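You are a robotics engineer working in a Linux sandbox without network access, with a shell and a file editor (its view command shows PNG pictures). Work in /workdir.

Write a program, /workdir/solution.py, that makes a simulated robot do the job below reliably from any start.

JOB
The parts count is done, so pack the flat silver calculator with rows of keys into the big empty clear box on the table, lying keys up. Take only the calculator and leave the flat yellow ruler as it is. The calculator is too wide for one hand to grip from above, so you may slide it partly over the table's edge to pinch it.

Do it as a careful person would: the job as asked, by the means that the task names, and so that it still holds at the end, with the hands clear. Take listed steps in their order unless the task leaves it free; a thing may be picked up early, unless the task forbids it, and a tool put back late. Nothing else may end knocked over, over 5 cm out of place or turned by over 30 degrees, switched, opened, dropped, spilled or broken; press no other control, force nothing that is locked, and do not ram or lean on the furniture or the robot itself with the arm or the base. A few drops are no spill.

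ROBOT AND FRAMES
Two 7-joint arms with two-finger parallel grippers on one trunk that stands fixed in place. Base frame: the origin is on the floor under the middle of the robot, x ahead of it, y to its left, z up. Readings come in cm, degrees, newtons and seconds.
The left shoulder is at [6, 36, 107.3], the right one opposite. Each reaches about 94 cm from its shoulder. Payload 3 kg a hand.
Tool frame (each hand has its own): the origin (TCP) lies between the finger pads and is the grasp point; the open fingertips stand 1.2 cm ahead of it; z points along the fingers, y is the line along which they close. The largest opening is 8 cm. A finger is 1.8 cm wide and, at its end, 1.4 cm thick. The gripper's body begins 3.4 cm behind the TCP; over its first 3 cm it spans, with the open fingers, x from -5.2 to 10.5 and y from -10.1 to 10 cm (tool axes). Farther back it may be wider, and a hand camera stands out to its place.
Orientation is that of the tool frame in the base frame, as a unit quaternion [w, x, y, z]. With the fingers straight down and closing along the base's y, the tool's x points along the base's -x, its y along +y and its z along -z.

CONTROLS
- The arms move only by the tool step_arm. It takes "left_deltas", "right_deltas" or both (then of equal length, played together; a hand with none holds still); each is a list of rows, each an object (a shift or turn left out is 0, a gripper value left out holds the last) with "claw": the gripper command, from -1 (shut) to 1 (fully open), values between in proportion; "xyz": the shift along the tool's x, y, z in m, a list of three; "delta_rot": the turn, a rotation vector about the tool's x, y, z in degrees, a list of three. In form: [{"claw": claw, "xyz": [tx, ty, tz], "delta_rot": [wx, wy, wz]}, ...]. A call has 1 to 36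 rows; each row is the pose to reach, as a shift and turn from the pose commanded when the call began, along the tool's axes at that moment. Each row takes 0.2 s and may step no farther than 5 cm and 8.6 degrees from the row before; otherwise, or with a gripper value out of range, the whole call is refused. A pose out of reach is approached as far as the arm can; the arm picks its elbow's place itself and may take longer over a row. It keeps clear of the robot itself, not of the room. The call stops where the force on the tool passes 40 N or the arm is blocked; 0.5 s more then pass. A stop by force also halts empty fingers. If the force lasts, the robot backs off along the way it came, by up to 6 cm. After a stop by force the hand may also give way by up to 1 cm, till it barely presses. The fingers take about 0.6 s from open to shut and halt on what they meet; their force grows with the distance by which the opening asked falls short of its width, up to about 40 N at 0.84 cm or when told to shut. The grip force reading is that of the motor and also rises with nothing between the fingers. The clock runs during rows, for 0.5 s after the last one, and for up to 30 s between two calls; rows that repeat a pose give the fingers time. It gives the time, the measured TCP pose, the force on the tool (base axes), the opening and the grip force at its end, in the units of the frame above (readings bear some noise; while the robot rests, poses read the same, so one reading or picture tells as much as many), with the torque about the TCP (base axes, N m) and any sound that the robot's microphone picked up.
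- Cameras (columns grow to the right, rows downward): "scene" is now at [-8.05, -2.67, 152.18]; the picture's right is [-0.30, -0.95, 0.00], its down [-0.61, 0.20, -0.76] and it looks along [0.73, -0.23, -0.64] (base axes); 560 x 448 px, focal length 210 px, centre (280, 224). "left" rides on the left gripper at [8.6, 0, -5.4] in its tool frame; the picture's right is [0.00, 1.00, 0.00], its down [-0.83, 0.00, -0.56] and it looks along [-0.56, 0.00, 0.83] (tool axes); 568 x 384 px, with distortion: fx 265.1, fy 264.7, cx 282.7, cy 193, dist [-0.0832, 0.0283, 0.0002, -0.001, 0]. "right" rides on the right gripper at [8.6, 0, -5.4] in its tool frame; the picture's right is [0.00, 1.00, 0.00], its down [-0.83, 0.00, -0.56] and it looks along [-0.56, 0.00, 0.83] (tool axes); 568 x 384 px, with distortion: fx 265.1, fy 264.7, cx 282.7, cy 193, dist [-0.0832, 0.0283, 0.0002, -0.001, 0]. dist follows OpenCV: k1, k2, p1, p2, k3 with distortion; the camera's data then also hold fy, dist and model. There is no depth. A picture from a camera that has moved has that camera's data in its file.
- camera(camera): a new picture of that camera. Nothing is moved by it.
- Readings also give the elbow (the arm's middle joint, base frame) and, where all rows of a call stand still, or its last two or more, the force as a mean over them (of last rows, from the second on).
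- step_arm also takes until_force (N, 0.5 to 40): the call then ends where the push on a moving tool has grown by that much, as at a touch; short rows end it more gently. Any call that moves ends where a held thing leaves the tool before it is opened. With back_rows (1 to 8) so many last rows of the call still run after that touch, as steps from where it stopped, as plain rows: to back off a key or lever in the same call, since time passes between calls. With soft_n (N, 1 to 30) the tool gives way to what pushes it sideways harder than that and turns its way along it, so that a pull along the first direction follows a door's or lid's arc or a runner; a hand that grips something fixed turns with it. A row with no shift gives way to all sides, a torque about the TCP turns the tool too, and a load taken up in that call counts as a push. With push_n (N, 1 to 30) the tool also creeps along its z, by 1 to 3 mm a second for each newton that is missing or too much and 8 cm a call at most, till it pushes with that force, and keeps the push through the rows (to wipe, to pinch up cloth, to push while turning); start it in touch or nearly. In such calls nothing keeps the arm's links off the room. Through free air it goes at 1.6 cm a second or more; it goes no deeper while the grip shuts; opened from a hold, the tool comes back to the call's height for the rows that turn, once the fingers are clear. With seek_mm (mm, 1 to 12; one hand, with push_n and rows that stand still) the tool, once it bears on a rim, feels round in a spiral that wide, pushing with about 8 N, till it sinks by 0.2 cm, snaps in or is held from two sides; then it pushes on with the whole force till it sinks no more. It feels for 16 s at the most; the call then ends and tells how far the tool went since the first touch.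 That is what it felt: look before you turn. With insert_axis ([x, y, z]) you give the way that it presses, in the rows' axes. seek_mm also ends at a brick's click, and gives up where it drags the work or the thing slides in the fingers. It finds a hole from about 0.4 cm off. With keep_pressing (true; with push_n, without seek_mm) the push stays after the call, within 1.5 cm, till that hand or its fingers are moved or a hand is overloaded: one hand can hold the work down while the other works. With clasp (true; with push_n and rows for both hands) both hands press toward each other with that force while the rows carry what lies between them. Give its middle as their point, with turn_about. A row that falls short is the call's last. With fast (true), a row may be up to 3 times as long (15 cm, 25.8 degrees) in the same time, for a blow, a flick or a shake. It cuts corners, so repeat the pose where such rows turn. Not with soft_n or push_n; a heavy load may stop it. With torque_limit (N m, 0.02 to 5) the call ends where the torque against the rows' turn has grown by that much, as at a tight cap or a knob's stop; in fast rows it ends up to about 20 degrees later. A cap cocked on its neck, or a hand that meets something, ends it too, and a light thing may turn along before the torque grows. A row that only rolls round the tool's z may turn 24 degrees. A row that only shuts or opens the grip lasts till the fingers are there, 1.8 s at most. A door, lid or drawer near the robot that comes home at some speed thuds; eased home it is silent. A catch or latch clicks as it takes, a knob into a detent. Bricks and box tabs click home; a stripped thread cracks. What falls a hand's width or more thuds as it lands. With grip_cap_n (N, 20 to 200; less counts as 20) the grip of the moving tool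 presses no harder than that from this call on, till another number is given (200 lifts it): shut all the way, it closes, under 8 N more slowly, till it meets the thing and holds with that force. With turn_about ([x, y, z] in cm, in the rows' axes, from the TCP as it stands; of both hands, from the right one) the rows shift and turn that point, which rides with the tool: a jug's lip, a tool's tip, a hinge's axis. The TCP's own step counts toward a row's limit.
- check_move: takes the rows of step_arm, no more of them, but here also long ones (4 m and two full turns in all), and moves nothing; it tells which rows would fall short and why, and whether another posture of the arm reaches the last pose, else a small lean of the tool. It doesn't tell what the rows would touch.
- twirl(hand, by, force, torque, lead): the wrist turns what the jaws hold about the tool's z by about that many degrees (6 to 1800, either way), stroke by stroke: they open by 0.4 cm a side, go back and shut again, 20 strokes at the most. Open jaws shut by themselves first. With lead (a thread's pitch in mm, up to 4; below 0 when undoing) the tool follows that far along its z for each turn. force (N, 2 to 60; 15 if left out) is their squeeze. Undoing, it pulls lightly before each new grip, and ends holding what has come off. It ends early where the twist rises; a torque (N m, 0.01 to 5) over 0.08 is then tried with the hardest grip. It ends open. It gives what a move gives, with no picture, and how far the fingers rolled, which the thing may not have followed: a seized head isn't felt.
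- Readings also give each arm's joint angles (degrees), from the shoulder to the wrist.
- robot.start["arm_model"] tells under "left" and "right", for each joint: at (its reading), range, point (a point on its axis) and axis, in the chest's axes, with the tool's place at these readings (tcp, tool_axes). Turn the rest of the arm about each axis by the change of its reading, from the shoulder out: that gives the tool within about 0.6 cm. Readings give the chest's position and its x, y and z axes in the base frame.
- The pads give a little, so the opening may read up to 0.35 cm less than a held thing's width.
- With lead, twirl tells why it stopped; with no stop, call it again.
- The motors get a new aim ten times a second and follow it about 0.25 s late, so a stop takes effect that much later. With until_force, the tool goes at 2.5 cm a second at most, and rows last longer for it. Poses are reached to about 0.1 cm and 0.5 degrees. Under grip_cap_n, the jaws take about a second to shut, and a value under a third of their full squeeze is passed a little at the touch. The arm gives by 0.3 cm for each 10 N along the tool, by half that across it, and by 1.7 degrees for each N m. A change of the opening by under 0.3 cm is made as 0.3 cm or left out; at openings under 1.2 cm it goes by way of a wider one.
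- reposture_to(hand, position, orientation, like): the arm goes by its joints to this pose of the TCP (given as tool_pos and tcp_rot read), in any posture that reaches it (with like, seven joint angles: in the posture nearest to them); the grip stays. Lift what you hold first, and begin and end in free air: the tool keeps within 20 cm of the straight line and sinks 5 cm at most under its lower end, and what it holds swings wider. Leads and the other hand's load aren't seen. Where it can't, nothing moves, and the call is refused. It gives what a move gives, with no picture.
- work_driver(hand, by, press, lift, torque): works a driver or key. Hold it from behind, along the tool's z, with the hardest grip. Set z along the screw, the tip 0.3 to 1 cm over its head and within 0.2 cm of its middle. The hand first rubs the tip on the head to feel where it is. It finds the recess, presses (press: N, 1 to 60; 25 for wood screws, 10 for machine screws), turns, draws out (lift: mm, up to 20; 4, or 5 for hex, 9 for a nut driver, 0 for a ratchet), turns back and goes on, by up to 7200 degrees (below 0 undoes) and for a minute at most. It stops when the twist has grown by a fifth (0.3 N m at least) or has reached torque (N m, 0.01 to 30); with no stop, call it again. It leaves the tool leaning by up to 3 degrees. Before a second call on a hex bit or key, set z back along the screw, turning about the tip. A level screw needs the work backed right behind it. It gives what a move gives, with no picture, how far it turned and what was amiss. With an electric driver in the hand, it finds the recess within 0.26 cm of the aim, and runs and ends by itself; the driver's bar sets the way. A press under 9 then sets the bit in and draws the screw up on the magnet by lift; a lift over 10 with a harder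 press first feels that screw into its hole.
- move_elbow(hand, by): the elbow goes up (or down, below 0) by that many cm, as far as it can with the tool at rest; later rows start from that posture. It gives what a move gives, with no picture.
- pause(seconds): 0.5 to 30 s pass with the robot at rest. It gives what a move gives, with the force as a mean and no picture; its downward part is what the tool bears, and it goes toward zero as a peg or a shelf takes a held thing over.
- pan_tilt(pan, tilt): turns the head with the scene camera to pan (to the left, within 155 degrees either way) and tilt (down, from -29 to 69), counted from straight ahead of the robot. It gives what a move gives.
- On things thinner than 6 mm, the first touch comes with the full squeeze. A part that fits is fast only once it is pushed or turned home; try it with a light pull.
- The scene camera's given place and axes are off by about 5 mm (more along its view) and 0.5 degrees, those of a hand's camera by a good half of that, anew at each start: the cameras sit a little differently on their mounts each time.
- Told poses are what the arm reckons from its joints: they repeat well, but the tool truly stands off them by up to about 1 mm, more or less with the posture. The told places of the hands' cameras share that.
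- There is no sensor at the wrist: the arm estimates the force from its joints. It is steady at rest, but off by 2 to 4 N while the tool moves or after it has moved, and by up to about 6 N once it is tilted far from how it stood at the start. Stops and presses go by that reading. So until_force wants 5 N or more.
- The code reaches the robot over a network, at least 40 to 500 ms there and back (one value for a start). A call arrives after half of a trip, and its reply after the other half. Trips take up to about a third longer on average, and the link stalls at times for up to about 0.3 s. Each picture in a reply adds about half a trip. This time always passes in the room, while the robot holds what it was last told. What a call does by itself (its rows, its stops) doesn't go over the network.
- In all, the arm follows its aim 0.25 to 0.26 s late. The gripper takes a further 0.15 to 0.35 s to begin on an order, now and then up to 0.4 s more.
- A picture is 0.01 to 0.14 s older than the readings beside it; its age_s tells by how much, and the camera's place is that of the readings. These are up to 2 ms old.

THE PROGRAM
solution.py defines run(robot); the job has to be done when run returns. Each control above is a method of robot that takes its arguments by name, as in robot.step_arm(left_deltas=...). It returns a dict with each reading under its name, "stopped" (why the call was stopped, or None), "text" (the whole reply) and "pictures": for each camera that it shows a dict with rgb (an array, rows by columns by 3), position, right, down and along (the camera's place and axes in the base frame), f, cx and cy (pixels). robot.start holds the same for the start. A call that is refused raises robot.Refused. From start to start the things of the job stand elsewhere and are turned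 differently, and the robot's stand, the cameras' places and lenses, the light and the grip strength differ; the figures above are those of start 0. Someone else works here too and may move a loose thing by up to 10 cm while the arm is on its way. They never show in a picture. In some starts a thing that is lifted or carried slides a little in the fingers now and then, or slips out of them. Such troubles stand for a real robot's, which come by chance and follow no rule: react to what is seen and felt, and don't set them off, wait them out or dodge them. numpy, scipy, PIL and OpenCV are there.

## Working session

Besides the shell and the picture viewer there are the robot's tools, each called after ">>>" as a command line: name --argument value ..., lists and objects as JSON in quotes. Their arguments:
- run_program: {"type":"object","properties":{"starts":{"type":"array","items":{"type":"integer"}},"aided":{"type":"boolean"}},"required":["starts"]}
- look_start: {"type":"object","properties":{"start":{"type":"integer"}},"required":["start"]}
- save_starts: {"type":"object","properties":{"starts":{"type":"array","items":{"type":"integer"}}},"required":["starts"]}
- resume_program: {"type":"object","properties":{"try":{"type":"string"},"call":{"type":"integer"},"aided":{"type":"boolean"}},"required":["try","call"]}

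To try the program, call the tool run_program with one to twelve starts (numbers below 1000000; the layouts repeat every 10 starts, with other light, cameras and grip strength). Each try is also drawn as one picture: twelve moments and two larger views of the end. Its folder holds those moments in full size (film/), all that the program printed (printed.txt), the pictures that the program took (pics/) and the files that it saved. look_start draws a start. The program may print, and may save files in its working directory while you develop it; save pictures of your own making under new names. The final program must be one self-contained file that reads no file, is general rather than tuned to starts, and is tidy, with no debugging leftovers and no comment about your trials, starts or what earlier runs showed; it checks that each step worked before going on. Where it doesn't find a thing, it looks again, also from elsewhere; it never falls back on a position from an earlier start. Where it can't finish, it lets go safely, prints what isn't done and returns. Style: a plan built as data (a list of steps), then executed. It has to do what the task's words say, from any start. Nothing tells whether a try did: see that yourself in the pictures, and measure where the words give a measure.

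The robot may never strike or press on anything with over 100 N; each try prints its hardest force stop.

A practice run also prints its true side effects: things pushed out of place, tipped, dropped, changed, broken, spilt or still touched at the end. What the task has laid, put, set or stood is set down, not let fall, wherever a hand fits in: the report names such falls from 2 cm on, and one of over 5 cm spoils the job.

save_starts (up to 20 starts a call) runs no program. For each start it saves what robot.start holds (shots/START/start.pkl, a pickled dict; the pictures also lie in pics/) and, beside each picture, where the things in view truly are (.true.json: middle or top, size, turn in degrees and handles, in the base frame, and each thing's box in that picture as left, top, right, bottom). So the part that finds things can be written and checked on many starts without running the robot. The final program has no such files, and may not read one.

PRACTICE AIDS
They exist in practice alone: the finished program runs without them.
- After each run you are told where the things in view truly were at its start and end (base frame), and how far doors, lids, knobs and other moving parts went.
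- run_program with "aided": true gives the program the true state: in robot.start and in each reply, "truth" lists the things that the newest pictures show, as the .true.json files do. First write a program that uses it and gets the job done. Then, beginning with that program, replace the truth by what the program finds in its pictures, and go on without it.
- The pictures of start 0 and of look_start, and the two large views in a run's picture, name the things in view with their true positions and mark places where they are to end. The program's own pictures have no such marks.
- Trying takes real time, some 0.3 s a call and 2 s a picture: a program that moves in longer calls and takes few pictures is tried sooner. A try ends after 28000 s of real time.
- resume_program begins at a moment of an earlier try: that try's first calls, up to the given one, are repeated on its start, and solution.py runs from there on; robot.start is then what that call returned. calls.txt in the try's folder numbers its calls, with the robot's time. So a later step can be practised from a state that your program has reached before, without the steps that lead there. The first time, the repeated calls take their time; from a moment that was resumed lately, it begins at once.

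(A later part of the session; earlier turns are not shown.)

```bash
cd /workdir && sed -n 760,1240p solution.py
```

```text
    axes = pinch_axes(np.sign(grip[2, 1]), skew)

    def against_wall(tilt, gap=0.0):
        foot = BOX_INNER[0] - style.short - gap - 0.85 * np.sin(np.radians(tilt))
        return leaning(foot, BOX_FLOOR, tilt)

    def cradle(tilt, pitch, under):
        """The lower finger reaches by `under` past the near edge."""
        edge = frame(carried(against_wall(tilt), (-LENGTH / 2, 0, 0)), spin(ACROSS, pitch))
        return edge @ frame((under, 0, WIDE_OPEN / 2) - TIP * axes[:, 2], axes)

    overlap = max(carried(grip, (0, 0, TIP))[0] + LENGTH / 2 - 0.7 * style.gap - 0.8, 1.6)
    for tilt in range(40, 66, 2):
        probe, resting = against_wall(tilt, max(PROBE_GAP - style.short, 0)) @ grip, tilt - 14
        if not clears_rim(raised(probe, -0.3), THICK):
            continue
        for end_tilt in range(12, resting + 1):
            sinking = np.linspace((resting, tilt, overlap), (min(end_tilt + 3, resting), style.pitch, 1.3), 7)
            leaving = [(end_tilt, style.pitch, under) for under in (0.4, -0.8)]
            way_down = [cradle(*stage) for stage in (*sinking, *leaving)]
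            if all(clears_rim(pose, WIDE_OPEN) for pose in way_down):
                lookout = frame(probe[:3, 3] + (BOX_RIM + 3.5) * UP, spin(ACROSS, 28 - tilt) @ probe[:3, :3])
                away = raised(way_down[-1], 6) @ frame((0, 0, -2))
                stand = against_wall(tilt, style.gap) @ grip
                return Lowering(lookout, probe, stand, way_down, away, end_tilt + 2 * style.short)
    return None


def edge_place(table, edge, along, slant):
    """Where the calculator overhangs the table's right (0) or left (1) edge, heading inward."""
    heading = table.heading + (90 if edge == 0 else 0) + slant
    crossing = table.point((along, 0, 0) if edge == 0 else (0, along, 0))
    return Place(*(crossing + (LENGTH / 2 - OVERHANG) * unit(heading))[:2], heading)


def press_pose(calculator, spot):
    """Both fingertips on top of the calculator, side by side across it."""
    point = calculator.point((spot, 0, TABLE_Z + calculator.top(spot) + TIP))
    return fingers_down(point, calculator.heading)


class SlidePlanner:
    """Rates slides by their length, the table left under the calculator and the room to other things.

    Points of the plane are complex numbers here.
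    """
    CELL, HALF = 0.25, 60.0
    SHARES = np.linspace(0, 1, 19)
    BODY = rectangle((LENGTH / 2, WIDTH / 2), corner=0.3, step=1.8)[0] @ (1, 1j, 0)
    HAND = np.concatenate([rectangle((3.2, 10.2), step=2.0)[0] @ (1, 1j, 0),
                           rectangle((7.8, 1.8), step=2.0)[0] @ (1, 1j, 0) - 2.7])

    def __init__(self, table, low, tall):
        self.table = table
        self.origin = complex(table.x, table.y - self.HALF) - 20
        self.low, self.tall = self._distances(low), self._distances(tall)

    def _cells(self, points):
        cells, last = (points - self.origin) / self.CELL + 0.5 + 0.5j, 2 * self.HALF / self.CELL - 1
        return cells.real.clip(0, last).astype(int), cells.imag.clip(0, last).astype(int)

    def _distances(self, points):
        free = np.ones([int(2 * self.HALF / self.CELL)] * 2, np.uint8)
        free[self._cells(points @ (1, 1j, 0))] = 0
        return np.minimum(cv2.distanceTransform(free, cv2.DIST_L2, 5) * self.CELL, 10)

    def _depths(self, points):
        return self.table.depth(np.stack([points.real, points.imag, 0 * points.real], axis=-1))

    def _costs(self, middles, headings, spot):
        def swept(points):
            return middles[..., None] + np.exp(1j * np.radians(headings))[..., None] * points

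        lacks = [(self.low[self._cells(swept(self.BODY))].min(axis=-1), 2.0),
                 (self.tall[self._cells(swept(self.HAND + spot))].min(axis=-1), 2.5),
                 (self._depths(swept(spot))[..., 0], 4.5),
                 (self._depths(middles), LENGTH / 2 - OVERHANG - 0.3)]
        risk = sum(np.maximum(wanted - found, 0) ** 2 for found, wanted in lacks)
        way = np.abs(np.diff(middles)).sum(axis=1) + np.abs(np.diff(headings)).sum(axis=1) / 10
        return 0.25 * way + 4 * risk.max(axis=1) + 12 * risk.mean(axis=1) + 2 * (PRESS_SPOTS[0] - spot)

    def best(self, calculator, goal, spot):
        """The cost and the places of the cheapest slide, among ways that bulge and turn early or late."""
        ways = list(product(range(-6, 7, 3), range(-6, 7, 3), (0.1, 0.3, 0.5, 0.7, 0.9)))
        start, share = complex(calculator.x, calculator.y), self.SHARES
        straight = start + share * (complex(goal.x, goal.y) - start)
        middles = np.array([straight + 4 * share * (1 - share) * complex(x, y) for x, y, _ in ways])
        turned = np.array([np.interp(share, (0, 0.5, 1), (0, early, 1)) for *_, early in ways])
        headings = calculator.heading + turned * wrap(goal.heading - calculator.heading)
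        costs = self._costs(middles, headings, spot)
        pick = costs.argmin()
        return costs[pick], [calculator.moved(middle.real, middle.imag, heading)
                             for middle, heading in zip(middles[pick], headings[pick])]


def approach_poses(pinch):
    """From free air beside the table down to the level of the calculator, short of its end."""
    ready = pinch @ frame((0, 0, -7))
    return [raised(ready, 23), ready]


def lift_poses(calculator, grip, tilt=44):
    """Off the table, tilted up about the far edge till the hand's body is over the top, then up."""
    stages = [(1.5, 0), (1.8, tilt / 3), (2.1, 2 * tilt / 3), (2.5, tilt), (CARRY_HEIGHT, tilt)]
    return [calculator.frame() @ leaning(LENGTH / 2, z, angle) @ grip for z, angle in stages]


def reachable_lowering(chain, grip, skew, box, postures=None):
    """The gentlest lowering that an arm can follow."""
    for style in STYLES:
        lowering = plan_lowering(grip, style, skew)
        if lowering:
            way = [box.frame() @ pose for pose in lowering.landmarks()]
            if any(chain.trace(joints, way) > 5 for joints in postures or chain.postures(way[0])):
                return lowering
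    return None


@dataclass(frozen=True)
class Hold:
    """Which hand pinches how, and from which end it enters the box."""
    hand: str
    roll: int
    skew: float
    box_heading: float


@dataclass
class Pinch:
    """A hold on the calculator at a place on the table's edge, and the way on from there."""
    hold: Hold
    posture: np.ndarray
    way: list
    cost: float


@dataclass
class Slide:
    """Which hand presses where on the calculator, and from which place to which it goes."""
    hand: str
    spot: float
    first: Wedge
    last: Wedge


class Chooser:
    """Picks the slide and the pinch that the arms can follow all the way to the release."""

    def __init__(self, arms, calculator, box, table, barred):
        self.chains = {hand: arm.chain for hand, arm in arms.items()}
        self.table, self.barred, self.entries = table, barred, []
        ends = [end for end in (box, box.reversed()) if abs(wrap(end.heading)) < 125]
        for hand, end, roll, skew in product(arms, ends, (1, -1), SKEWS):
            lowering = reachable_lowering(self.chains[hand], nominal_grip(calculator, roll, skew), skew, end)
            if lowering:
                hold = Hold(hand, roll, skew, wrap(end.heading))
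                inside = [end.frame() @ pose for pose in lowering.landmarks()]
                self.entries.append((lowering.roughness + skew / 2, hold, inside))

    def is_barred(self, hold, place):
        return any((hold.hand, hold.roll) == (other.hand, other.roll) and place.near(there, 3)
                   for other, there in self.barred)

    def pinch(self, place, bound=np.inf):
        """The cheapest pinch on the calculator at this place; None if none costs less than the bound."""
        best = None
        rated = [(cost + abs(hold.box_heading - wrap(place.heading)) / 30, hold, inside)
                 for cost, hold, inside in self.entries if not self.is_barred(hold, place)]
        for cost, hold, inside in sorted(rated, key=lambda entry: entry[0]):
            if cost > bound:
                break
            grip = nominal_grip(place, hold.roll, hold.skew)
            pose, chain = place.frame() @ grip, self.chains[hold.hand]
            if self.table.depth(carried(pose, [(10.5, 0, -PALM), (-5.2, 0, -PALM)])).max() > -1.5:
                continue
            way = [*approach_poses(pose), pose, *lift_poses(place, grip), *inside]
            for posture in chain.postures(way[0]):
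                room = chain.trace(posture, way[1:])
                total = cost + max(22 - room, 0) ** 2 / 16
                if room > 2 and total < bound:
                    best, bound = Pinch(hold, posture, way, total), total
        return best

    def sliding_hand(self, places, spot, preferred):
        """A hand that can slide the calculator through these places, or None."""
        way = [press_pose(place, spot) for place in places[::3]]
        for hand in sorted(self.chains, key=lambda name: name != preferred):
            chain = self.chains[hand]
            if any(chain.trace(joints, way) > 10 for joints in chain.postures(raised(way[0], FREE_AIR))):
                return hand
        return None

    def slide(self, calculator, planner):
        """The slide that costs least together with the pinch after it; None if there is none."""
        options = []
        for edge, along, slant in product((0, 1), range(8, 30, 2), (0, 22, -22)):
            goal = edge_place(self.table, edge, along, slant)
            for first in (calculator, calculator.reversed()):
                rated = [(spot, *planner.best(first, goal, spot)) for spot in PRESS_SPOTS]
                spot, cost, places = min(rated, key=lambda option: option[1])
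                options.append((cost + abs(slant) / 11 + THIN_END_COST * (first.slope > 0), spot, places))
        best, bound = None, np.inf
        for cost, spot, places in sorted(options, key=lambda option: option[0]):
            pinch = self.pinch(places[-1], bound - cost)
            if pinch and (hand := self.sliding_hand(places, spot, pinch.hold.hand)):
                best, bound = Slide(hand, spot, places[0], places[-1]), cost + pinch.cost
        return best


# --------------------------------------------------------------------- job

# The hand that looks, its camera's place and the point that it looks at.
VIEWS = (("right", (63, 3, 128), (66, 3, 75)),
         ("right", (47, 8, 124), (62, 6, 75)),
         ("right", (57, -14, 122), (70, 0, 75)),
         ("left", (60, 12, 126), (69, 0, 75)),
         ("left", (56, 24, 122), (66, 6, 75)))


class Job:
    """What is known so far, and the steps that the plan is made of."""

    def __init__(self, robot):
        self.rig = Rig(robot)
        self.arm = self.rig.arms["right"]
        self.calculator = self.box = self.table = None
        self.planner = self.chooser = self.push = self.hold = self.lowering = None
        self.barred = []   # holds that the robot found out of reach, with their places
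        self.grip = None   # while the calculator is held
        self.way_out = []  # poses that free the fingers
        self.packed = False

    def use(self, hand):
        """Work with one hand from here on, the other out of its way."""
        for other in self.rig.arms.values():
            if other.hand != hand:
                other.park()
        self.arm = self.rig.arms[hand]

    def in_box(self, pose):
        return self.box.frame() @ pose

    def lies_in_box(self, calculator):
        outline = calculator.point(rectangle((LENGTH / 2, WIDTH / 2), corner=0.5)[0])
        return (np.abs(self.box.local(outline)[:, :2]) < BOX_INNER + 1.0).all()

    def see_calculator(self, expected, within):
        """Where the working hand's camera shows the calculator, which has to be near the place expected."""
        found = fit_calculator(self.arm.look(), expected)
        if found is None or not found.near(expected, within):
            raise Trouble("the calculator is not where it was expected")
        return found

    def slide_poses(self, first):
        _, places = self.planner.best(first, self.push.last, self.push.spot)
        return [press_pose(place, self.push.spot) for place in places]

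    def holds(self):
        return self.grip is not None and self.arm.opening > THICK / 2

    def check_hold(self):
        if not self.holds():
            raise Trouble("it has slipped out of the jaws")

    def plan_way_in(self):
        arm = self.arm
        self.lowering = reachable_lowering(arm.chain, self.grip, self.hold.skew, self.box, [arm.joints])
        if self.lowering is None:
            raise Trouble("the box is out of reach")

    def feel_floor(self, pose):
        """Come down on the box's floor; the height of the touch tells how far the grip has slid."""
        met = self.arm.touch(raised(pose, -1.0))
        self.check_hold()
        steepness = -(pose @ np.linalg.inv(self.grip))[2, 0]
        slid = (self.arm.pose[2, 3] - pose[2, 3] + 0.1) / steepness
        if not met or not -1.2 < slid < 3.0:
            raise Trouble("its far end did not come down on the box's floor")
        self.grip = frame((-slid, 0, 0)) @ self.grip

    def put_back(self):
        """Lay the held calculator down where it was taken, along the way that it came."""
        arm, way = self.arm, lift_poses(self.calculator, self.grip)
        if np.linalg.norm((arm.pose - way[-1])[:2, 3]) > 5:
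            arm.move(raised(arm.pose, (way[-1] - arm.pose)[2, 3]), way[-1], cm=2, degrees=5, within=3)
        above = [pose for pose in way[1:] if pose[2, 3] < arm.pose[2, 3]]
        arm.move(*reversed(above), way[0], cm=1.5, degrees=4)
        arm.touch(raised(way[0], -1.8))
        self.way_out = [arm.pose @ frame((0, 0, -7))]

    def withdraw(self):
        """Leave nothing in the hand, and take it up into free air."""
        arm = self.arm
        if self.holds():
            self.put_back()
        if self.way_out:
            arm.let_go()
            arm.move(*self.way_out, cm=1.5, within=4)
        self.grip, self.way_out = None, []
        arm.rise(TABLE_Z + FREE_AIR + 3)
        arm.let_go()

    # The steps.

    def survey(self):
        calculator = box = None
        for hand, eye, target in VIEWS:
            self.use(hand)
            self.arm.swing(camera_pose(eye, target, 0))
            shot = self.arm.look()
            calculator = calculator or find_calculator(shot, Place(68, 3, 0), 32)
            box = box or find_box(shot, Place(76, -2, 0), 28)
            if calculator and not self.table:
                self.table = find_table(shot, calculator)
            if calculator and box and self.table:
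                self.calculator, self.box = calculator, box
                self.packed = self.lies_in_box(calculator)
                return
        missing = "calculator" if not calculator else "box" if not box else "table's edges"
        raise Trouble(f"no view shows the {missing}")

    def map_clutter(self):
        """Seen from over the table's corner, all that stands on the table shows against its top."""
        eye, target = self.table.point([(0, 0, TABLE_Z + 48), (8, 8, TABLE_Z)])
        self.arm.swing(camera_pose(eye, target, self.table.heading + 45))
        shot = self.arm.look()
        if found := find_calculator(shot, self.calculator, 11):
            self.calculator, self.table = found, find_table(shot, found) or self.table
        middle = self.calculator.point((0, 0, 0))
        if self.table.depth(middle) < 0 or (np.abs(self.box.local(middle)[:2]) < BOX_OUTER).all():
            raise Trouble("the calculator does not lie free on the table")
        self.planner = SlidePlanner(self.table, *find_clutter(shot, self.calculator, self.box, self.table))

    def choose(self):
        self.chooser = Chooser(self.rig.arms, self.calculator, self.box, self.table, self.barred)
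        self.push = self.chooser.slide(self.calculator, self.planner)
        if self.push is None:
            raise Trouble("neither arm reaches from the table's edge into the box")
        self.use(self.push.hand)

    def press(self):
        arm, way = self.arm, self.slide_poses(self.push.first)
        arm.swing(raised(way[0], FREE_AIR), then=way[::3])
        arm.move(raised(way[0], 9), opening=PRESS_OPENING)
        self.calculator = self.see_calculator(self.push.first, 2.0)
        contact = press_pose(self.calculator, self.push.spot)
        arm.move(raised(contact, 5), raised(contact, 2), cm=2)
        met = arm.touch(raised(contact, -0.8))
        if not met or abs(arm.pose[2, 3] - contact[2, 3]) > 0.6:
            raise Trouble("the fingers did not meet its top")
        self.see_calculator(self.calculator, 1.2)

    def slide(self):
        arm, way = self.arm, self.slide_poses(self.calculator)
        arm.drag(way, PRESS_FORCE)
        arm.move(raised(arm.pose, 3.5), cm=0.7, within=3)
        arm.move(raised(way[-1], FREE_AIR) @ frame((self.push.spot, 0, 0)), within=5)
        self.calculator = self.see_calculator(self.push.last, 2.0)
        if abs(self.table.depth(self.calculator.point((-LENGTH / 2, 0, 0))) + OVERHANG) > 1.2:
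            raise Trouble("it does not stand out over the edge as far as it should")

    def line_up(self):
        while pinch := self.chooser.pinch(self.calculator):
            self.use(pinch.hold.hand)
            self.arm.swing(pinch.way[0], pinch.posture)
            if self.arm.can_follow(pinch.way[1:]):
                self.hold, self.box = pinch.hold, self.box.facing(pinch.hold.box_heading)
                return
            self.barred.append((pinch.hold, self.calculator))
        raise Trouble("neither arm reaches from there into the box")

    def pinch(self):
        arm, lying = self.arm, raised(self.calculator.frame(), 0.1)
        pinch = lying @ nominal_grip(self.calculator, self.hold.roll, self.hold.skew)
        tips = carried(pinch, [(x, 0, TIP + 0.5) for x in (-0.9, 0.9)])
        pinch = pinch @ frame((0, 0, -max(self.table.depth(tips).max(), 0)))
        _, ready = approach_poses(pinch)
        arm.move(raised(ready, 12), opening=PINCH_OPENING)
        self.see_calculator(self.calculator, 2.5)
        arm.move(ready)
        self.way_out = [ready]
        arm.move(pinch @ frame((0, 0, -4)), cm=1.5)
        if arm.touch(pinch, 8):
            arm.move(arm.pose @ frame((0, 0, -0.3)))
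        if apart(arm.pose, pinch)[0] > 1.0:
            raise Trouble("the fingers met something before they were round its end")
        arm.set_jaws(0)
        if abs(arm.opening - self.calculator.top(BITE - LENGTH / 2)) > 0.45:
            raise Trouble(f"it is not between the jaws, which are {arm.opening:.1f} cm apart")
        self.grip, self.way_out = np.linalg.inv(lying) @ arm.pose, []

    def carry(self):
        arm = self.arm
        arm.move(*lift_poses(self.calculator, self.grip), cm=1.5, degrees=4)
        self.check_hold()
        self.plan_way_in()
        arm.move(self.in_box(self.lowering.lookout), cm=2, degrees=5)
        self.check_hold()

    def check_box(self):
        shot = self.arm.look()
        corners = list(product((-7.3, 7.3), (-5.1, 5.1), (-0.1, 2.0)))
        shot.hide(carried(self.arm.pose @ np.linalg.inv(self.grip), corners))
        seen = fit_box_sides(shot, self.box)
        if seen is None or not seen.near(self.box, 2.5):
            raise Trouble("the box is not where it was")
        aside = self.box.local(seen.point((BOX_INNER[0] / 2, 0, 0)))[1]
        self.box = self.box.moved(*self.box.point((0, aside / 2, 0))[:2], self.box.heading)

    def stand(self):
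        arm, probe = self.arm, self.in_box(self.lowering.probe)
        arm.move(raised(probe, BOX_RIM + 3.5), raised(probe, BOX_RIM + 1.5), cm=2, degrees=5)
        self.feel_floor(probe)
        self.plan_way_in()
        stand = self.in_box(self.lowering.stand)
        arm.move(raised(arm.pose, 0.9), raised(stand, 0.6), cm=0.6, degrees=2)
        self.feel_floor(stand)

    def lower(self):
        arm, way = self.arm, [self.in_box(pose) for pose in self.lowering.way_down]
        self.grip, self.way_out = None, [way[-1], self.in_box(self.lowering.away)]
        path = [between(arm.pose, way[0], share ** 2) for share in np.linspace(0, 1, 12)]
        arm.run("step_arm", **arm.rows(path, np.linspace(arm.opening + 0.5, WIDE_OPEN, len(path))))
        arm.move(*way[1:-2], cm=0.3, degrees=2)
        arm.move(*way[-2:], cm=0.25)
        self.withdraw()

    def inspect(self):
        middle = self.box.point((0, 0, TABLE_Z))
        self.arm.swing(camera_pose(middle + (-14, 0, 40), middle, 0))
        shot = self.arm.look()
        self.box = find_box(shot, self.box, 6) or self.box
        found = find_calculator(shot, self.box, 8, TABLE_Z + BOX_FLOOR)
        if found is None or not self.lies_in_box(found):
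            raise Trouble("it is not to be seen there")
        self.packed = True


PLAN = [
    ("find the calculator, the box and the table's edges", Job.survey),
    ("see what else lies in the way", Job.map_clutter),
    ("choose where to slide the calculator", Job.choose),
    ("put two fingertips on the calculator", Job.press),
    ("slide the calculator partly over the edge", Job.slide),
    ("bring a hand beside the table", Job.line_up),
    ("pinch the calculator's free end", Job.pinch),
    ("carry the calculator over the box", Job.carry),
    ("see that the box is under the calculator", Job.check_box),
    ("stand the calculator's far end in the box", Job.stand),
    ("lower the calculator's near end and let go", Job.lower),
    ("see the calculator lie keys up in the box", Job.inspect),
]


def execute(plan, job):
    """Go through the steps till the calculator is packed or one of them fails."""
    for aim, step in plan:
        try:
            step(job)
        except Trouble as trouble:
            print(f"Could not {aim}: {trouble}.")
            return
        if job.packed:
            return


def run(robot):
    job = Job(robot)
    for _ in range(ATTEMPTS):
        execute(PLAN, job)
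        if job.packed:
            print("The calculator lies keys up in the box.")
            return
        try:
            job.withdraw()
        except Trouble as trouble:
            print(f"Could not withdraw the hand: {trouble}.")
            break
    print("Not done: the calculator is not packed into the box.")
```

>>> run_program --starts '[200,201,202,203,204,205,206,207,208,209,214,217]'

```text
start 200: the program ran to its end; ended at 90 s after 37 calls; force stops 0; side effects: none; picture: runs/038_start200/film.png
truly, at the start (base frame, cm): calculator middle [69.9, -4.1, 76.0], turned 57.0 degrees; clear box top [85.8, -11.7, 75.4], turned 45.0 degrees; ruler middle [115.5, 27.1, 75.1], turned -52.0 degrees; hand brush middle [76.0, 18.0, 78.9], turned 45.0 degrees
truly, at the end (base frame, cm): calculator middle [87.7, -9.7, 76.4], turned 137.0 degrees; clear box top [85.9, -11.7, 75.4], turned 45.0 degrees; ruler middle [115.5, 27.1, 75.1], turned -52.0 degrees; big clear box middle [85.9, -11.7, 77.7], turned 45.0 degrees; kitchen scale tare button middle [97.1, 0.3, 76.9], slid to -0.0 (shut 0.0, open 0.2); hand brush middle [76.0, 18.0, 78.9], turned 45.0 degrees; cord lock button middle [95.0, -30.1, 76.0], slid to -0.0 (shut 0.0, open 0.4); finished cord lock middle [94.5, -30.8, 76.0], turned 143.0 degrees; cord lock button middle [96.4, -28.5, 76.0], slid to -0.0 (shut 0.0, open 0.4); finished cord lock middle [97.1, -28.1, 76.0], turned -63.0 degrees; finished cord lock middle [93.2, -33.8, 76.0], turned 114.0 degrees; cord lock button middle [93.9, -33.5, 76.0], slid to -0.0 (shut 0.0, open 0.4); finished cord lock middle [96.7, -32.7, 76.0], turned 120.0 degrees; cord lock button middle [97.4, -32.3, 76.0], slid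 to -0.0 (shut 0.0, open 0.4); finished cord lock middle [99.1, -29.9, 76.0], turned 131.0 degrees; cord lock button middle [99.6, -29.4, 76.0], slid to -0.0 (shut 0.0, open 0.4)
truly, parts that move: kitchen scale tare button slides from 0 (shut) to 2 (open) mm: -0 at the start, -0 to -0 on the way, -0 at the end; cord lock button slides from 0 (shut) to 4 (open) mm: -0 at the start, -0 to -0 on the way, -0 at the end
The calculator lies keys up in the box.

start 201: the program ran to its end; ended at 104 s after 48 calls; force stops 0; side effects: none; picture: runs/038_start201/film.png
truly, at the start (base frame, cm): calculator middle [59.0, 4.7, 76.0], turned 175.0 degrees; clear box top [80.8, -8.1, 75.4], turned 88.0 degrees; ruler middle [112.3, 44.5, 75.1], turned 128.0 degrees; big clear box middle [80.8, -8.1, 77.7], turned 88.0 degrees; finished cord lock middle [87.4, -30.8, 76.0], turned 143.0 degrees; hand brush middle [74.8, 23.9, 78.9], turned 45.0 degrees; finished cord lock middle [86.1, -33.9, 76.0], turned 114.0 degrees; cord lock button middle [89.3, -28.5, 76.0], slid to -0.0 (shut 0.0, open 0.4); finished cord lock middle [90.0, -28.1, 76.0], turned -63.0 degrees; cord lock button middle [88.0, -35.8, 76.0], slid to -0.0 (shut 0.0, open 0.4); finished cord lock middle [89.6, -32.7, 76.0], turned 120.0 degrees; finished cord lock middle [87.9, -36.5, 76.0], turned 171.0 degrees; finished cord lock middle [92.0, -29.9, 76.0], turned 131.0 degrees; red plate middle [91.9, -33.1, 76.1], turned -45.0 degrees; finished cord lock middle [94.0, -27.4, 76.0], turned 57.0 degrees; cord lock button middle [92.4, -33.9, 76.0], slid to -0.0 (shut 0.0, open 0.4)
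truly, at the end (base frame, cm): calculator middle [80.4, -4.2, 76.4], turned 178.0 degrees; clear box top [80.8, -7.7, 75.4], turned 88.0 degrees; ruler middle [112.3, 44.5, 75.1], turned 128.0 degrees; big clear box middle [80.8, -7.7, 77.7], turned 88.0 degrees; cord lock button middle [89.3, -28.5, 76.0], slid to -0.0 (shut 0.0, open 0.4); cord lock button middle [87.9, -30.2, 76.0], slid to -0.0 (shut 0.0, open 0.4); hand brush middle [74.8, 23.9, 78.9], turned 45.0 degrees; finished cord lock middle [87.4, -30.8, 76.0], turned 143.0 degrees; finished cord lock middle [90.0, -28.1, 76.0], turned -63.0 degrees; kitchen scale tare button middle [95.9, 6.1, 76.9], slid to -0.0 (shut 0.0, open 0.2); finished cord lock middle [86.1, -33.9, 76.0], turned 114.0 degrees; cord lock button middle [86.9, -33.5, 76.0], slid to -0.0 (shut 0.0, open 0.4)
truly, parts that move: cord lock button slides from 0 (shut) to 4 (open) mm: -0 at the start, -0 to -0 on the way, -0 at the end; kitchen scale tare button slides from 0 (shut) to 2 (open) mm: -0 at the start, -0 to -0 on the way, -0 at the end
Could not put two fingertips on the calculator: the calculator is not where it was expected.
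The calculator lies keys up in the box.

start 202: the program ran to its end; ended at 90 s after 38 calls; force stops 0; side effects: none; picture: runs/038_start202/film.png
truly, at the start (base frame, cm): calculator middle [49.6, 9.2, 76.0], turned 51.0 degrees; clear box top [72.1, -3.7, 75.4], turned 76.0 degrees; ruler middle [118.3, 37.4, 75.1], turned 159.0 degrees; hand brush middle [63.5, 28.5, 78.9], turned 45.0 degrees; big clear box middle [72.1, -3.7, 77.7], turned 76.0 degrees; finished cord lock middle [82.6, -30.3, 76.0], turned 114.0 degrees; finished cord lock middle [83.9, -27.3, 76.0], turned 143.0 degrees; cord lock button middle [85.8, -25.0, 76.0], slid to -0.0 (shut 0.0, open 0.4); finished cord lock middle [86.5, -24.6, 76.0], turned -63.0 degrees; cord lock button middle [84.5, -32.2, 76.0], slid to -0.0 (shut 0.0, open 0.4); finished cord lock middle [86.0, -29.2, 76.0], turned 120.0 degrees; finished cord lock middle [84.4, -33.0, 76.0], turned 171.0 degrees; finished cord lock middle [88.4, -26.4, 76.0], turned 131.0 degrees; red plate middle [88.4, -29.6, 76.1], turned -45.0 degrees; finished cord lock middle [90.5, -23.9, 76.0], turned 57.0 degrees; finished cord lock middle [89.3, -29.7, 76.0], turned -34.0 degrees
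truly, at the end (base frame, cm): calculator middle [72.9, 0.5, 76.4], turned 167.0 degrees; clear box top [72.1, -3.7, 75.4], turned 76.0 degrees; ruler middle [118.3, 37.4, 75.1], turned 159.0 degrees; big clear box middle [72.1, -3.7, 77.7], turned 76.0 degrees; hand brush middle [63.5, 28.5, 78.9], turned 45.0 degrees; kitchen scale tare button middle [84.6, 10.7, 76.9], slid to -0.0 (shut 0.0, open 0.2)
truly, parts that move: cord lock button slides from 0 (shut) to 4 (open) mm: -0 at the start, -0 to -0 on the way, -0 at the end; kitchen scale tare button slides from 0 (shut) to 2 (open) mm: -0 at the start, -0 to -0 on the way, -0 at the end
The calculator lies keys up in the box.

start 203: the program ran to its end; ended at 80 s after 38 calls; force stops 0; side effects: none; picture: runs/038_start203/film.png
truly, at the start (base frame, cm): calculator middle [54.4, 11.3, 76.0], turned -132.0 degrees; clear box top [76.7, -4.2, 75.4], turned -93.0 degrees; ruler middle [107.2, 34.0, 75.1], turned -62.0 degrees; hand brush middle [71.3, 27.8, 78.9], turned 45.0 degrees; big clear box middle [76.7, -4.2, 77.7], turned -93.0 degrees; finished cord lock middle [89.7, -30.3, 76.0], turned 114.0 degrees; finished cord lock middle [91.0, -27.2, 76.0], turned 143.0 degrees; finished cord lock middle [91.5, -33.0, 76.0], turned 171.0 degrees; cord lock button middle [92.8, -24.9, 76.0], slid to -0.0 (shut 0.0, open 0.4); finished cord lock middle [93.1, -29.1, 76.0], turned 120.0 degrees; finished cord lock middle [93.5, -24.6, 76.0], turned -63.0 degrees; finished cord lock middle [95.5, -26.3, 76.0], turned 131.0 degrees; red plate middle [95.5, -29.5, 76.1], turned -45.0 degrees; cord lock button middle [95.9, -30.4, 76.0], slid to -0.0 (shut 0.0, open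 0.4); finished cord lock middle [96.4, -29.7, 76.0], turned -34.0 degrees; finished cord lock middle [97.5, -23.8, 76.0], turned 57.0 degrees
truly, at the end (base frame, cm): calculator middle [76.4, -8.9, 76.4], turned 177.0 degrees; clear box top [76.6, -4.4, 75.4], turned -93.0 degrees; ruler middle [107.2, 34.0, 75.1], turned -62.0 degrees; big clear box middle [76.6, -4.4, 77.7], turned -93.0 degrees; hand brush middle [71.3, 27.8, 78.9], turned 45.0 degrees; kitchen scale tare button middle [92.4, 10.0, 76.9], slid to -0.0 (shut 0.0, open 0.2)
truly, parts that move: cord lock button slides from 0 (shut) to 4 (open) mm: -0 at the start, -0 to -0 on the way, -0 at the end; kitchen scale tare button slides from 0 (shut) to 2 (open) mm: -0 at the start, -0 to -0 on the way, -0 at the end
The calculator lies keys up in the box.

start 204: the program ran to its end; ended at 90 s after 38 calls; force stops 0; side effects: none; picture: runs/038_start204/film.png
truly, at the start (base frame, cm): calculator middle [64.8, 5.7, 76.0], turned -134.0 degrees; clear box top [86.3, 4.2, 75.4], turned -132.0 degrees; ruler middle [130.0, 40.7, 75.1], turned 128.0 degrees; hand brush middle [78.1, 34.2, 78.9], turned 45.0 degrees; finished cord lock middle [89.7, -23.2, 76.0], turned 114.0 degrees; finished cord lock middle [91.0, -20.2, 76.0], turned 143.0 degrees; cord lock button middle [91.6, -25.1, 76.0], slid to -0.0 (shut 0.0, open 0.4); finished cord lock middle [91.5, -25.9, 76.0], turned 171.0 degrees; cord lock button middle [92.8, -17.9, 76.0], slid to -0.0 (shut 0.0, open 0.4); finished cord lock middle [93.1, -22.1, 76.0], turned 120.0 degrees; finished cord lock middle [93.5, -17.5, 76.0], turned -63.0 degrees; finished cord lock middle [95.5, -19.3,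 76.0], turned 131.0 degrees; big clear box middle [86.3, 4.2, 77.7], turned -132.0 degrees; red plate middle [95.5, -22.5, 76.1], turned -45.0 degrees; cord lock button middle [95.9, -23.3, 76.0], slid to -0.0 (shut 0.0, open 0.4); finished cord lock middle [96.4, -22.7, 76.0], turned -34.0 degrees
truly, at the end (base frame, cm): calculator middle [89.3, 7.7, 76.4], turned 138.0 degrees; clear box top [86.4, 4.3, 75.4], turned -132.0 degrees; ruler middle [130.0, 40.7, 75.1], turned 128.0 degrees; big clear box middle [86.4, 4.3, 77.7], turned -132.0 degrees; kitchen scale tare button middle [99.2, 16.5, 76.9], slid to -0.0 (shut 0.0, open 0.2); hand brush middle [78.1, 34.2, 78.9], turned 45.0 degrees; cord lock button middle [92.8, -17.9, 76.0], slid to -0.0 (shut 0.0, open 0.4); finished cord lock middle [93.5, -17.5, 76.0], turned -63.0 degrees; cord lock button middle [91.5, -19.6, 76.0], slid to -0.0 (shut 0.0, open 0.4); finished cord lock middle [91.0, -20.2, 76.0], turned 143.0 degrees; finished cord lock middle [89.7, -23.2, 76.0], turned 114.0 degrees; cord lock button middle [90.4, -22.9, 76.0], slid to -0.0 (shut 0.0, open 0.4); finished cord lock middle [97.5, -16.8, 76.0], turned 57.0 degrees; finished cord lock middle [95.5, -19.3, 76.0], turned 131.0 degrees; cord lock button middle [96.1, -18.8, 76.0], slid to -0.0 (shut 0.0, open 0.4); finished cord lock middle [93.1, -22.1, 76.0], turned 120.0 degrees
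truly, parts that move: cord lock button slides from 0 (shut) to 4 (open) mm: -0 at the start, -0 to -0 on the way, -0 at the end; kitchen scale tare button slides from 0 (shut) to 2 (open) mm: -0 at the start, -0 to -0 on the way, -0 at the end
The calculator lies keys up in the box.

start 205: the program ran to its end; ended at 107 s after 47 calls; force stops 0; side effects: none; picture: runs/038_start205/film.png
truly, at the start (base frame, cm): calculator middle [61.0, -1.4, 76.0], turned -126.0 degrees; clear box top [80.0, -13.5, 75.4], turned 51.0 degrees; ruler middle [111.4, 33.1, 75.1], turned -29.0 degrees; hand brush middle [74.8, 17.2, 78.9], turned 45.0 degrees
truly, at the end (base frame, cm): calculator middle [83.1, -10.2, 76.4], turned 141.0 degrees; clear box top [80.0, -13.4, 75.4], turned 51.0 degrees; ruler middle [111.4, 33.1, 75.1], turned -29.0 degrees; big clear box middle [80.0, -13.4, 77.7], turned 51.0 degrees; finished cord lock middle [87.5, -30.8, 76.0], turned 143.0 degrees; cord lock button middle [87.9, -30.1, 76.0], slid to -0.0 (shut 0.0, open 0.4); cord lock button middle [89.3, -28.5, 76.0], slid to -0.0 (shut 0.0, open 0.4); finished cord lock middle [90.0, -28.1, 76.0], turned -63.0 degrees; finished cord lock middle [86.1, -33.8, 76.0], turned 114.0 degrees; cord lock button middle [86.9, -33.5, 76.0], slid to -0.0 (shut 0.0, open 0.4); finished cord lock middle [89.6, -32.7, 76.0], turned 120.0 degrees; cord lock button middle [90.3, -32.3, 76.0], slid to -0.0 (shut 0.0, open 0.4); finished cord lock middle [92.0, -29.9, 76.0], turned 131.0 degrees; cord lock button middle [92.6, -29.4, 76.0], slid to -0.0 (shut 0.0, open 0.4); hand brush middle [74.8, 17.2, 78.9], turned 45.0 degrees; cord lock button middle [88.1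, -35.7, 76.0], slid to -0.0 (shut 0.0, open 0.4)
truly, parts that move: kitchen scale tare button slides from 0 (shut) to 2 (open) mm: -0 at the start, -0 to -0 on the way, -0 at the end; cord lock button slides from 0 (shut) to 4 (open) mm: -0 at the start, -0 to -0 on the way, -0 at the end
Could not put two fingertips on the calculator: the fingers did not meet its top.
The calculator lies keys up in the box.

start 206: the program ran to its end; ended at 101 s after 40 calls; force stops 0; side effects: none; picture: runs/038_start206/film.png
truly, at the start (base frame, cm): calculator middle [71.0, 10.5, 76.0], turned -18.0 degrees; clear box top [83.7, -5.6, 75.4], turned 65.0 degrees; ruler middle [122.8, 47.0, 75.1], turned 148.0 degrees; big clear box middle [83.7, -5.6, 77.7], turned 65.0 degrees
truly, at the end (base frame, cm): calculator middle [85.2, -2.0, 76.4], turned 156.0 degrees; clear box top [83.7, -5.6, 75.4], turned 65.0 degrees; ruler middle [122.8, 47.0, 75.1], turned 148.0 degrees; big clear box middle [83.7, -5.6, 77.7], turned 65.0 degrees; finished cord lock middle [94.5, -23.7, 76.0], turned 143.0 degrees; cord lock button middle [95.0, -23.1, 76.0], slid to -0.0 (shut 0.0, open 0.4); cord lock button middle [96.4, -21.4, 76.0], slid to -0.0 (shut 0.0, open 0.4); finished cord lock middle [97.1, -21.1, 76.0], turned -63.0 degrees; finished cord lock middle [93.2, -26.8, 76.0], turned 114.0 degrees; cord lock button middle [93.9, -26.5, 76.0], slid to -0.0 (shut 0.0, open 0.4); finished cord lock middle [96.7, -25.6, 76.0], turned 120.0 degrees
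truly, parts that move: cord lock button slides from 0 (shut) to 4 (open) mm: -0 at the start, -0 to -0 on the way, -0 at the end; kitchen scale tare button slides from 0 (shut) to 2 (open) mm: -0 at the start, -0 to -0 on the way, -0 at the end
The calculator lies keys up in the box.

start 207: the program ran to its end; ended at 121 s after 51 calls; force stops 0; side effects: none; picture: runs/038_start207/film.png
truly, at the start (base frame, cm): calculator middle [57.8, 11.4, 76.0], turned -9.0 degrees; clear box top [78.5, -5.1, 75.4], turned 148.0 degrees; ruler middle [125.0, 25.5, 75.1], turned -61.0 degrees; hand brush middle [78.2, 27.2, 78.9], turned 45.0 degrees; big clear box middle [78.5, -5.1, 77.7], turned 148.0 degrees; finished cord lock middle [89.7, -30.3, 76.0], turned 114.0 degrees; finished cord lock middle [91.0, -27.3, 76.0], turned 143.0 degrees; cord lock button middle [91.5, -26.6, 76.0], slid to -0.0 (shut 0.0, open 0.4); finished cord lock middle [91.5, -33.0, 76.0], turned 171.0 degrees; cord lock button middle [92.8, -25.0, 76.0], slid to -0.0 (shut 0.0, open 0.4); finished cord lock middle [93.1, -29.2, 76.0], turned 120.0 degrees; finished cord lock middle [93.5, -24.6, 76.0], turned -63.0 degrees; finished cord lock middle [95.5, -26.4, 76.0], turned 131.0 degrees; red plate middle [95.5, -29.6, 76.1], turned -45.0 degrees; cord lock button middle [95.9, -30.4, 76.0], slid to -0.0 (shut 0.0, open 0.4); finished cord lock middle [96.4, -29.7, 76.0], turned -34.0 degrees
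truly, at the end (base frame, cm): calculator middle [82.9, -6.7, 76.4], turned 58.0 degrees; clear box top [78.6, -5.1, 75.4], turned 148.0 degrees; ruler middle [125.0, 25.5, 75.1], turned -61.0 degrees; big clear box middle [78.6, -5.1, 77.7], turned 148.0 degrees
truly, parts that move: cord lock button slides from 0 (shut) to 4 (open) mm: -0 at the start, -0 to -0 on the way, -0 at the end; kitchen scale tare button slides from 0 (shut) to 2 (open) mm: -0 at the start, -0 to -0 on the way, -0 at the end
Could not put two fingertips on the calculator: the fingers did not meet its top.
The calculator lies keys up in the box.

start 208: the program ran to its end; ended at 94 s after 37 calls; force stops 0; side effects: none; picture: runs/038_start208/film.png
truly, at the start (base frame, cm): calculator middle [55.8, 3.9, 76.0], turned -110.0 degrees; clear box top [83.1, -4.6, 75.4], turned 154.0 degrees; ruler middle [124.7, 28.4, 75.1], turned 139.0 degrees; hand brush middle [84.4, 26.4, 78.9], turned 45.0 degrees; big clear box middle [83.1, -4.6, 77.7], turned 154.0 degrees
truly, at the end (base frame, cm): calculator middle [87.9, -6.7, 76.4], turned -116.0 degrees; clear box top [83.8, -4.9, 75.4], turned 154.0 degrees; ruler middle [124.7, 28.4, 75.1], turned 139.0 degrees; big clear box middle [83.8, -4.9, 77.7], turned 154.0 degrees
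truly, parts that move: kitchen scale tare button slides from 0 (shut) to 2 (open) mm: -0 at the start, -0 to -0 on the way, -0 at the end; cord lock button slides from 0 (shut) to 4 (open) mm: -0 at the start, -0 to -0 on the way, -0 at the end
The calculator lies keys up in the box.

start 209: the program ran to its end; ended at 100 s after 38 calls; force stops 0; side effects: none; picture: runs/038_start209/film.png
truly, at the start (base frame, cm): calculator middle [56.9, 16.0, 76.0], turned -180.0 degrees; clear box top [82.7, 3.3, 75.4], turned 59.0 degrees; ruler middle [110.2, 47.9, 75.1], turned 128.0 degrees; finished cord lock middle [83.9, -27.3, 76.0], turned 143.0 degrees; cord lock button middle [84.4, -26.6, 76.0], slid to -0.0 (shut 0.0, open 0.4); cord lock button middle [85.8, -25.0, 76.0], slid to -0.0 (shut 0.0, open 0.4); finished cord lock middle [82.6, -30.3, 76.0], turned 114.0 degrees; cord lock button middle [83.3, -30.0, 76.0], slid to -0.0 (shut 0.0, open 0.4); finished cord lock middle [86.5, -24.6, 76.0], turned -63.0 degrees; finished cord lock middle [86.0, -29.2, 76.0], turned 120.0 degrees; cord lock button middle [86.7, -28.8, 76.0], slid to -0.0 (shut 0.0, open 0.4); cord lock button middle [84.5, -32.2, 76.0], slid to -0.0 (shut 0.0, open 0.4); finished cord lock middle [88.4, -26.4, 76.0], turned 131.0 degrees; finished cord lock middle [84.4, -33.0, 76.0], turned 171.0 degrees; big clear box middle [82.7, 3.3, 77.7], turned 59.0 degrees; finished cord lock middle [90.5, -23.9, 76.0], turned 57.0 degrees
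truly, at the end (base frame, cm): calculator middle [85.7, 7.2, 76.4], turned 149.0 degrees; clear box top [83.0, 3.7, 75.4], turned 59.0 degrees; ruler middle [110.2, 47.9, 75.1], turned 128.0 degrees; big clear box middle [83.0, 3.7, 77.7], turned 59.0 degrees; green drinking bottle middle [106.1, 0.0, 84.9], turned -45.0 degrees; cord lock button middle [85.8, -25.0, 76.0], slid to -0.0 (shut 0.0, open 0.4); finished cord lock middle [86.5, -24.6, 76.0], turned -63.0 degrees; cord lock button middle [84.4, -26.6, 76.0], slid to -0.0 (shut 0.0, open 0.4); finished cord lock middle [83.9, -27.3, 76.0], turned 143.0 degrees
truly, parts that move: cord lock button slides from 0 (shut) to 4 (open) mm: -0 at the start, -0 to -0 on the way, -0 at the end; kitchen scale tare button slides from 0 (shut) to 2 (open) mm: -0 at the start, -0 to -0 on the way, -0 at the end
The calculator lies keys up in the box.

start 214: the program ran to its end; ended at 84 s after 38 calls; force stops 0; side effects: none; picture: runs/038_start214/film.png
truly, at the start (base frame, cm): calculator middle [64.8, 5.7, 76.0], turned -134.0 degrees; clear box top [86.3, 4.2, 75.4], turned -132.0 degrees; ruler middle [130.0, 40.7, 75.1], turned 128.0 degrees; hand brush middle [78.1, 34.3, 78.9], turned 45.0 degrees
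truly, at the end (base frame, cm): calculator middle [89.2, 7.8, 76.4], turned 138.0 degrees; clear box top [86.4, 4.2, 75.4], turned -132.0 degrees; ruler middle [130.0, 40.7, 75.1], turned 128.0 degrees; big clear box middle [86.4, 4.2, 77.7], turned -132.0 degrees; kitchen scale tare button middle [99.2, 16.5, 76.9], slid to -0.0 (shut 0.0, open 0.2); hand brush middle [78.1, 34.3, 78.9], turned 45.0 degrees; cord lock button middle [92.8, -17.9, 76.0], slid to -0.0 (shut 0.0, open 0.4); finished cord lock middle [93.5, -17.5, 76.0], turned -63.0 degrees; cord lock button middle [91.5, -19.5, 76.0], slid to -0.0 (shut 0.0, open 0.4); finished cord lock middle [91.0, -20.1, 76.0], turned 143.0 degrees; finished cord lock middle [89.7, -23.2, 76.0], turned 114.0 degrees; cord lock button middle [90.4, -22.9, 76.0], slid to -0.0 (shut 0.0, open 0.4); finished cord lock middle [97.5, -16.8, 76.0], turned 57.0 degrees; finished cord lock middle [95.5, -19.3, 76.0], turned 131.0 degrees; cord lock button middle [96.1, -18.8, 76.0], slid to -0.0 (shut 0.0, open 0.4); finished cord lock middle [93.1, -22.0, 76.0], turned 120.0 degrees
truly, parts that move: kitchen scale tare button slides from 0 (shut) to 2 (open) mm: -0 at the start, -0 to -0 on the way, -0 at the end; cord lock button slides from 0 (shut) to 4 (open) mm: -0 at the start, -0 to -0 on the way, -0 at the end
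The calculator lies keys up in the box.

start 217: the program ran to its end; ended at 90 s after 39 calls; force stops 0; side effects: none; picture: runs/038_start217/film.png
truly, at the start (base frame, cm): calculator middle [57.8, 11.4, 76.0], turned -9.0 degrees; clear box top [78.5, -5.1, 75.4], turned 148.0 degrees; ruler middle [125.0, 25.5, 75.1], turned -61.0 degrees; hand brush middle [78.1, 27.3, 78.9], turned 45.0 degrees; big clear box middle [78.5, -5.1, 77.7], turned 148.0 degrees; finished cord lock middle [89.7, -30.3, 76.0], turned 114.0 degrees; finished cord lock middle [91.0, -27.2, 76.0], turned 143.0 degrees
truly, at the end (base frame, cm): calculator middle [82.4, -7.5, 76.4], turned 58.0 degrees; clear box top [78.6, -5.1, 75.4], turned 148.0 degrees; ruler middle [125.0, 25.5, 75.1], turned -61.0 degrees; big clear box middle [78.6, -5.1, 77.7], turned 148.0 degrees
truly, parts that move: kitchen scale tare button slides from 0 (shut) to 2 (open) mm: -0 at the start, -0 to -0 on the way, -0 at the end
The calculator lies keys up in the box.
```

```bash
cd /workdir && ls runs/038_start205 runs/038_start205/pics runs/038_start205/film && for s in 201 205 207; do echo == $s; ls runs/038_start$s/pics | grep png | tr '\n' ' '; echo; cut -c1-170 runs/038_start$s/calls.txt | sed -n 1,24p; done; cat dev/mont.py
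```

```text
runs/038_start205:
calls.txt
film
film.png
pics
printed.txt
solution.py

runs/038_start205/film:
00_0s.png
01_11s.png
02_19s.png
03_31s.png
04_42s.png
05_54s.png
06_62s.png
07_76s.png
08_81s.png
09_94s.png
10_99s.png
11_107s.png

runs/038_start205/pics:
000_left.json
000_left.png
000_right.json
000_right.png
000_scene.json
000_scene.png
004_right.json
004_right.png
007_right.json
007_right.png
011_right.json
011_right.png
018_right.json
018_right.png
020_right.json
020_right.png
024_right.json
024_right.png
028_right.json
028_right.png
033_right.json
033_right.png
038_right.json
038_right.png
047_right.json
047_right.png
063_right.json
063_right.png
== 201
000_left.png 000_right.png 000_scene.png 004_right.png 007_right.png 011_right.png 015_right.png 018_right.png 021_right.png 025_right.png 029_right.png 034_right.png 039_right.png 048_right.png 063_right.png 
1 1.6 s reposture_to
2 5.5 s reposture_to
3 5.7 s camera
4 10.8 s reposture_to
5 10.9 s camera
6 19.3 s reposture_to
7 20.5 s step_arm
8 20.7 s camera
9 22.3 s step_arm
10 25.0 s step_arm
11 25.1 s camera
12 27.1 s step_arm
13 29.8 s reposture_to
14 29.9 s camera
15 34.2 s reposture_to
16 34.3 s camera
17 42.7 s reposture_to
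18 44.2 s step_arm
19 44.4 s camera
20 46.0 s step_arm
21 48.5 s step_arm
22 48.6 s camera
23 52.6 s step_arm
24 54.2 s step_arm
== 205
000_left.png 000_right.png 000_scene.png 004_right.png 007_right.png 011_right.png 018_right.png 020_right.png 024_right.png 028_right.png 033_right.png 038_right.png 047_right.png 063_right.png 
1 2.4 s reposture_to
2 6.2 s reposture_to
3 6.3 s camera
4 11.3 s reposture_to
5 11.4 s camera
6 19.0 s reposture_to
7 20.3 s step_arm
8 20.4 s camera
9 22.1 s step_arm
10 24.7 s step_arm
11 26.4 s step_arm
12 31.4 s reposture_to
13 31.5 s camera
14 36.0 s reposture_to
15 36.0 s camera
16 42.3 s reposture_to
17 43.8 s step_arm
18 43.9 s camera
19 45.5 s step_arm
20 48.0 s step_arm
21 48.1 s camera
22 54.5 s step_arm
23 56.0 s step_arm
24 57.6 s step_arm
== 207
000_left.png 000_right.png 000_scene.png 004_right.png 007_right.png 012_left.png 020_right.png 023_right.png 028_left.png 032_left.png 037_left.png 044_right.png 053_right.png 068_right.png 
1 1.8 s reposture_to
2 5.7 s reposture_to
3 5.8 s camera
4 10.9 s reposture_to
5 11.1 s camera
6 19.3 s reposture_to
7 21.4 s reposture_to
8 22.9 s step_arm
9 23.0 s camera
10 24.7 s step_arm
11 27.3 s step_arm
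12 29.1 s step_arm
13 32.0 s reposture_to
14 35.4 s reposture_to
15 35.6 s camera
16 39.9 s reposture_to
17 40.0 s camera
18 48.5 s reposture_to
19 51.7 s reposture_to
20 53.1 s step_arm
21 53.3 s camera
22 55.0 s step_arm
23 57.5 s step_arm
24 57.6 s camera
import sys,glob,cv2,numpy as np
# mont.py out cols scale files...
out,cols,sc=sys.argv[1],int(sys.argv[2]),float(sys.argv[3])
ims=[]
for f in sys.argv[4:]:
    im=cv2.imread(f); im=cv2.resize(im,None,fx=sc,fy=sc,interpolation=cv2.INTER_AREA if sc<1 else cv2.INTER_CUBIC)
    cv2.putText(im,'/'.join(f.split('/')[-3::2])[-28:],(3,12),0,0.4,(0,255,255)); ims.append(im)
H=max(i.shape[0] for i in ims);W=max(i.shape[1] for i in ims)
ims=[np.pad(i,((0,H-i.shape[0]),(0,W-i.shape[1]),(0,0))) for i in ims]
while len(ims)%cols: ims.append(np.zeros_like(ims[0]))
cv2.imwrite(out,np.vstack([np.hstack(ims[i:i+cols]) for i in range(0,len(ims),cols)]))
```

```bash
cd /workdir && ends=""; for s in 200 201 202 203 204 205 206 207 208 209 214 217; do ends="$ends $(ls runs/038_start$s/pics/*.png | tail -1)"; done; python dev/mont.py dev/ends_038.png 4 0.7 $ends; python dev/mont.py dev/retries_038.png 3 0.8 runs/038_start201/pics/011_right.png runs/038_start201/pics/015_right.png runs/038_start201/pics/025_right.png runs/038_start205/pics/007_right.png runs/038_start205/pics/011_right.png runs/038_start205/pics/020_right.png runs/038_start207/pics/007_right.png runs/038_start207/pics/012_left.png runs/038_start207/pics/023_right.png
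```

```text
(no output)
```

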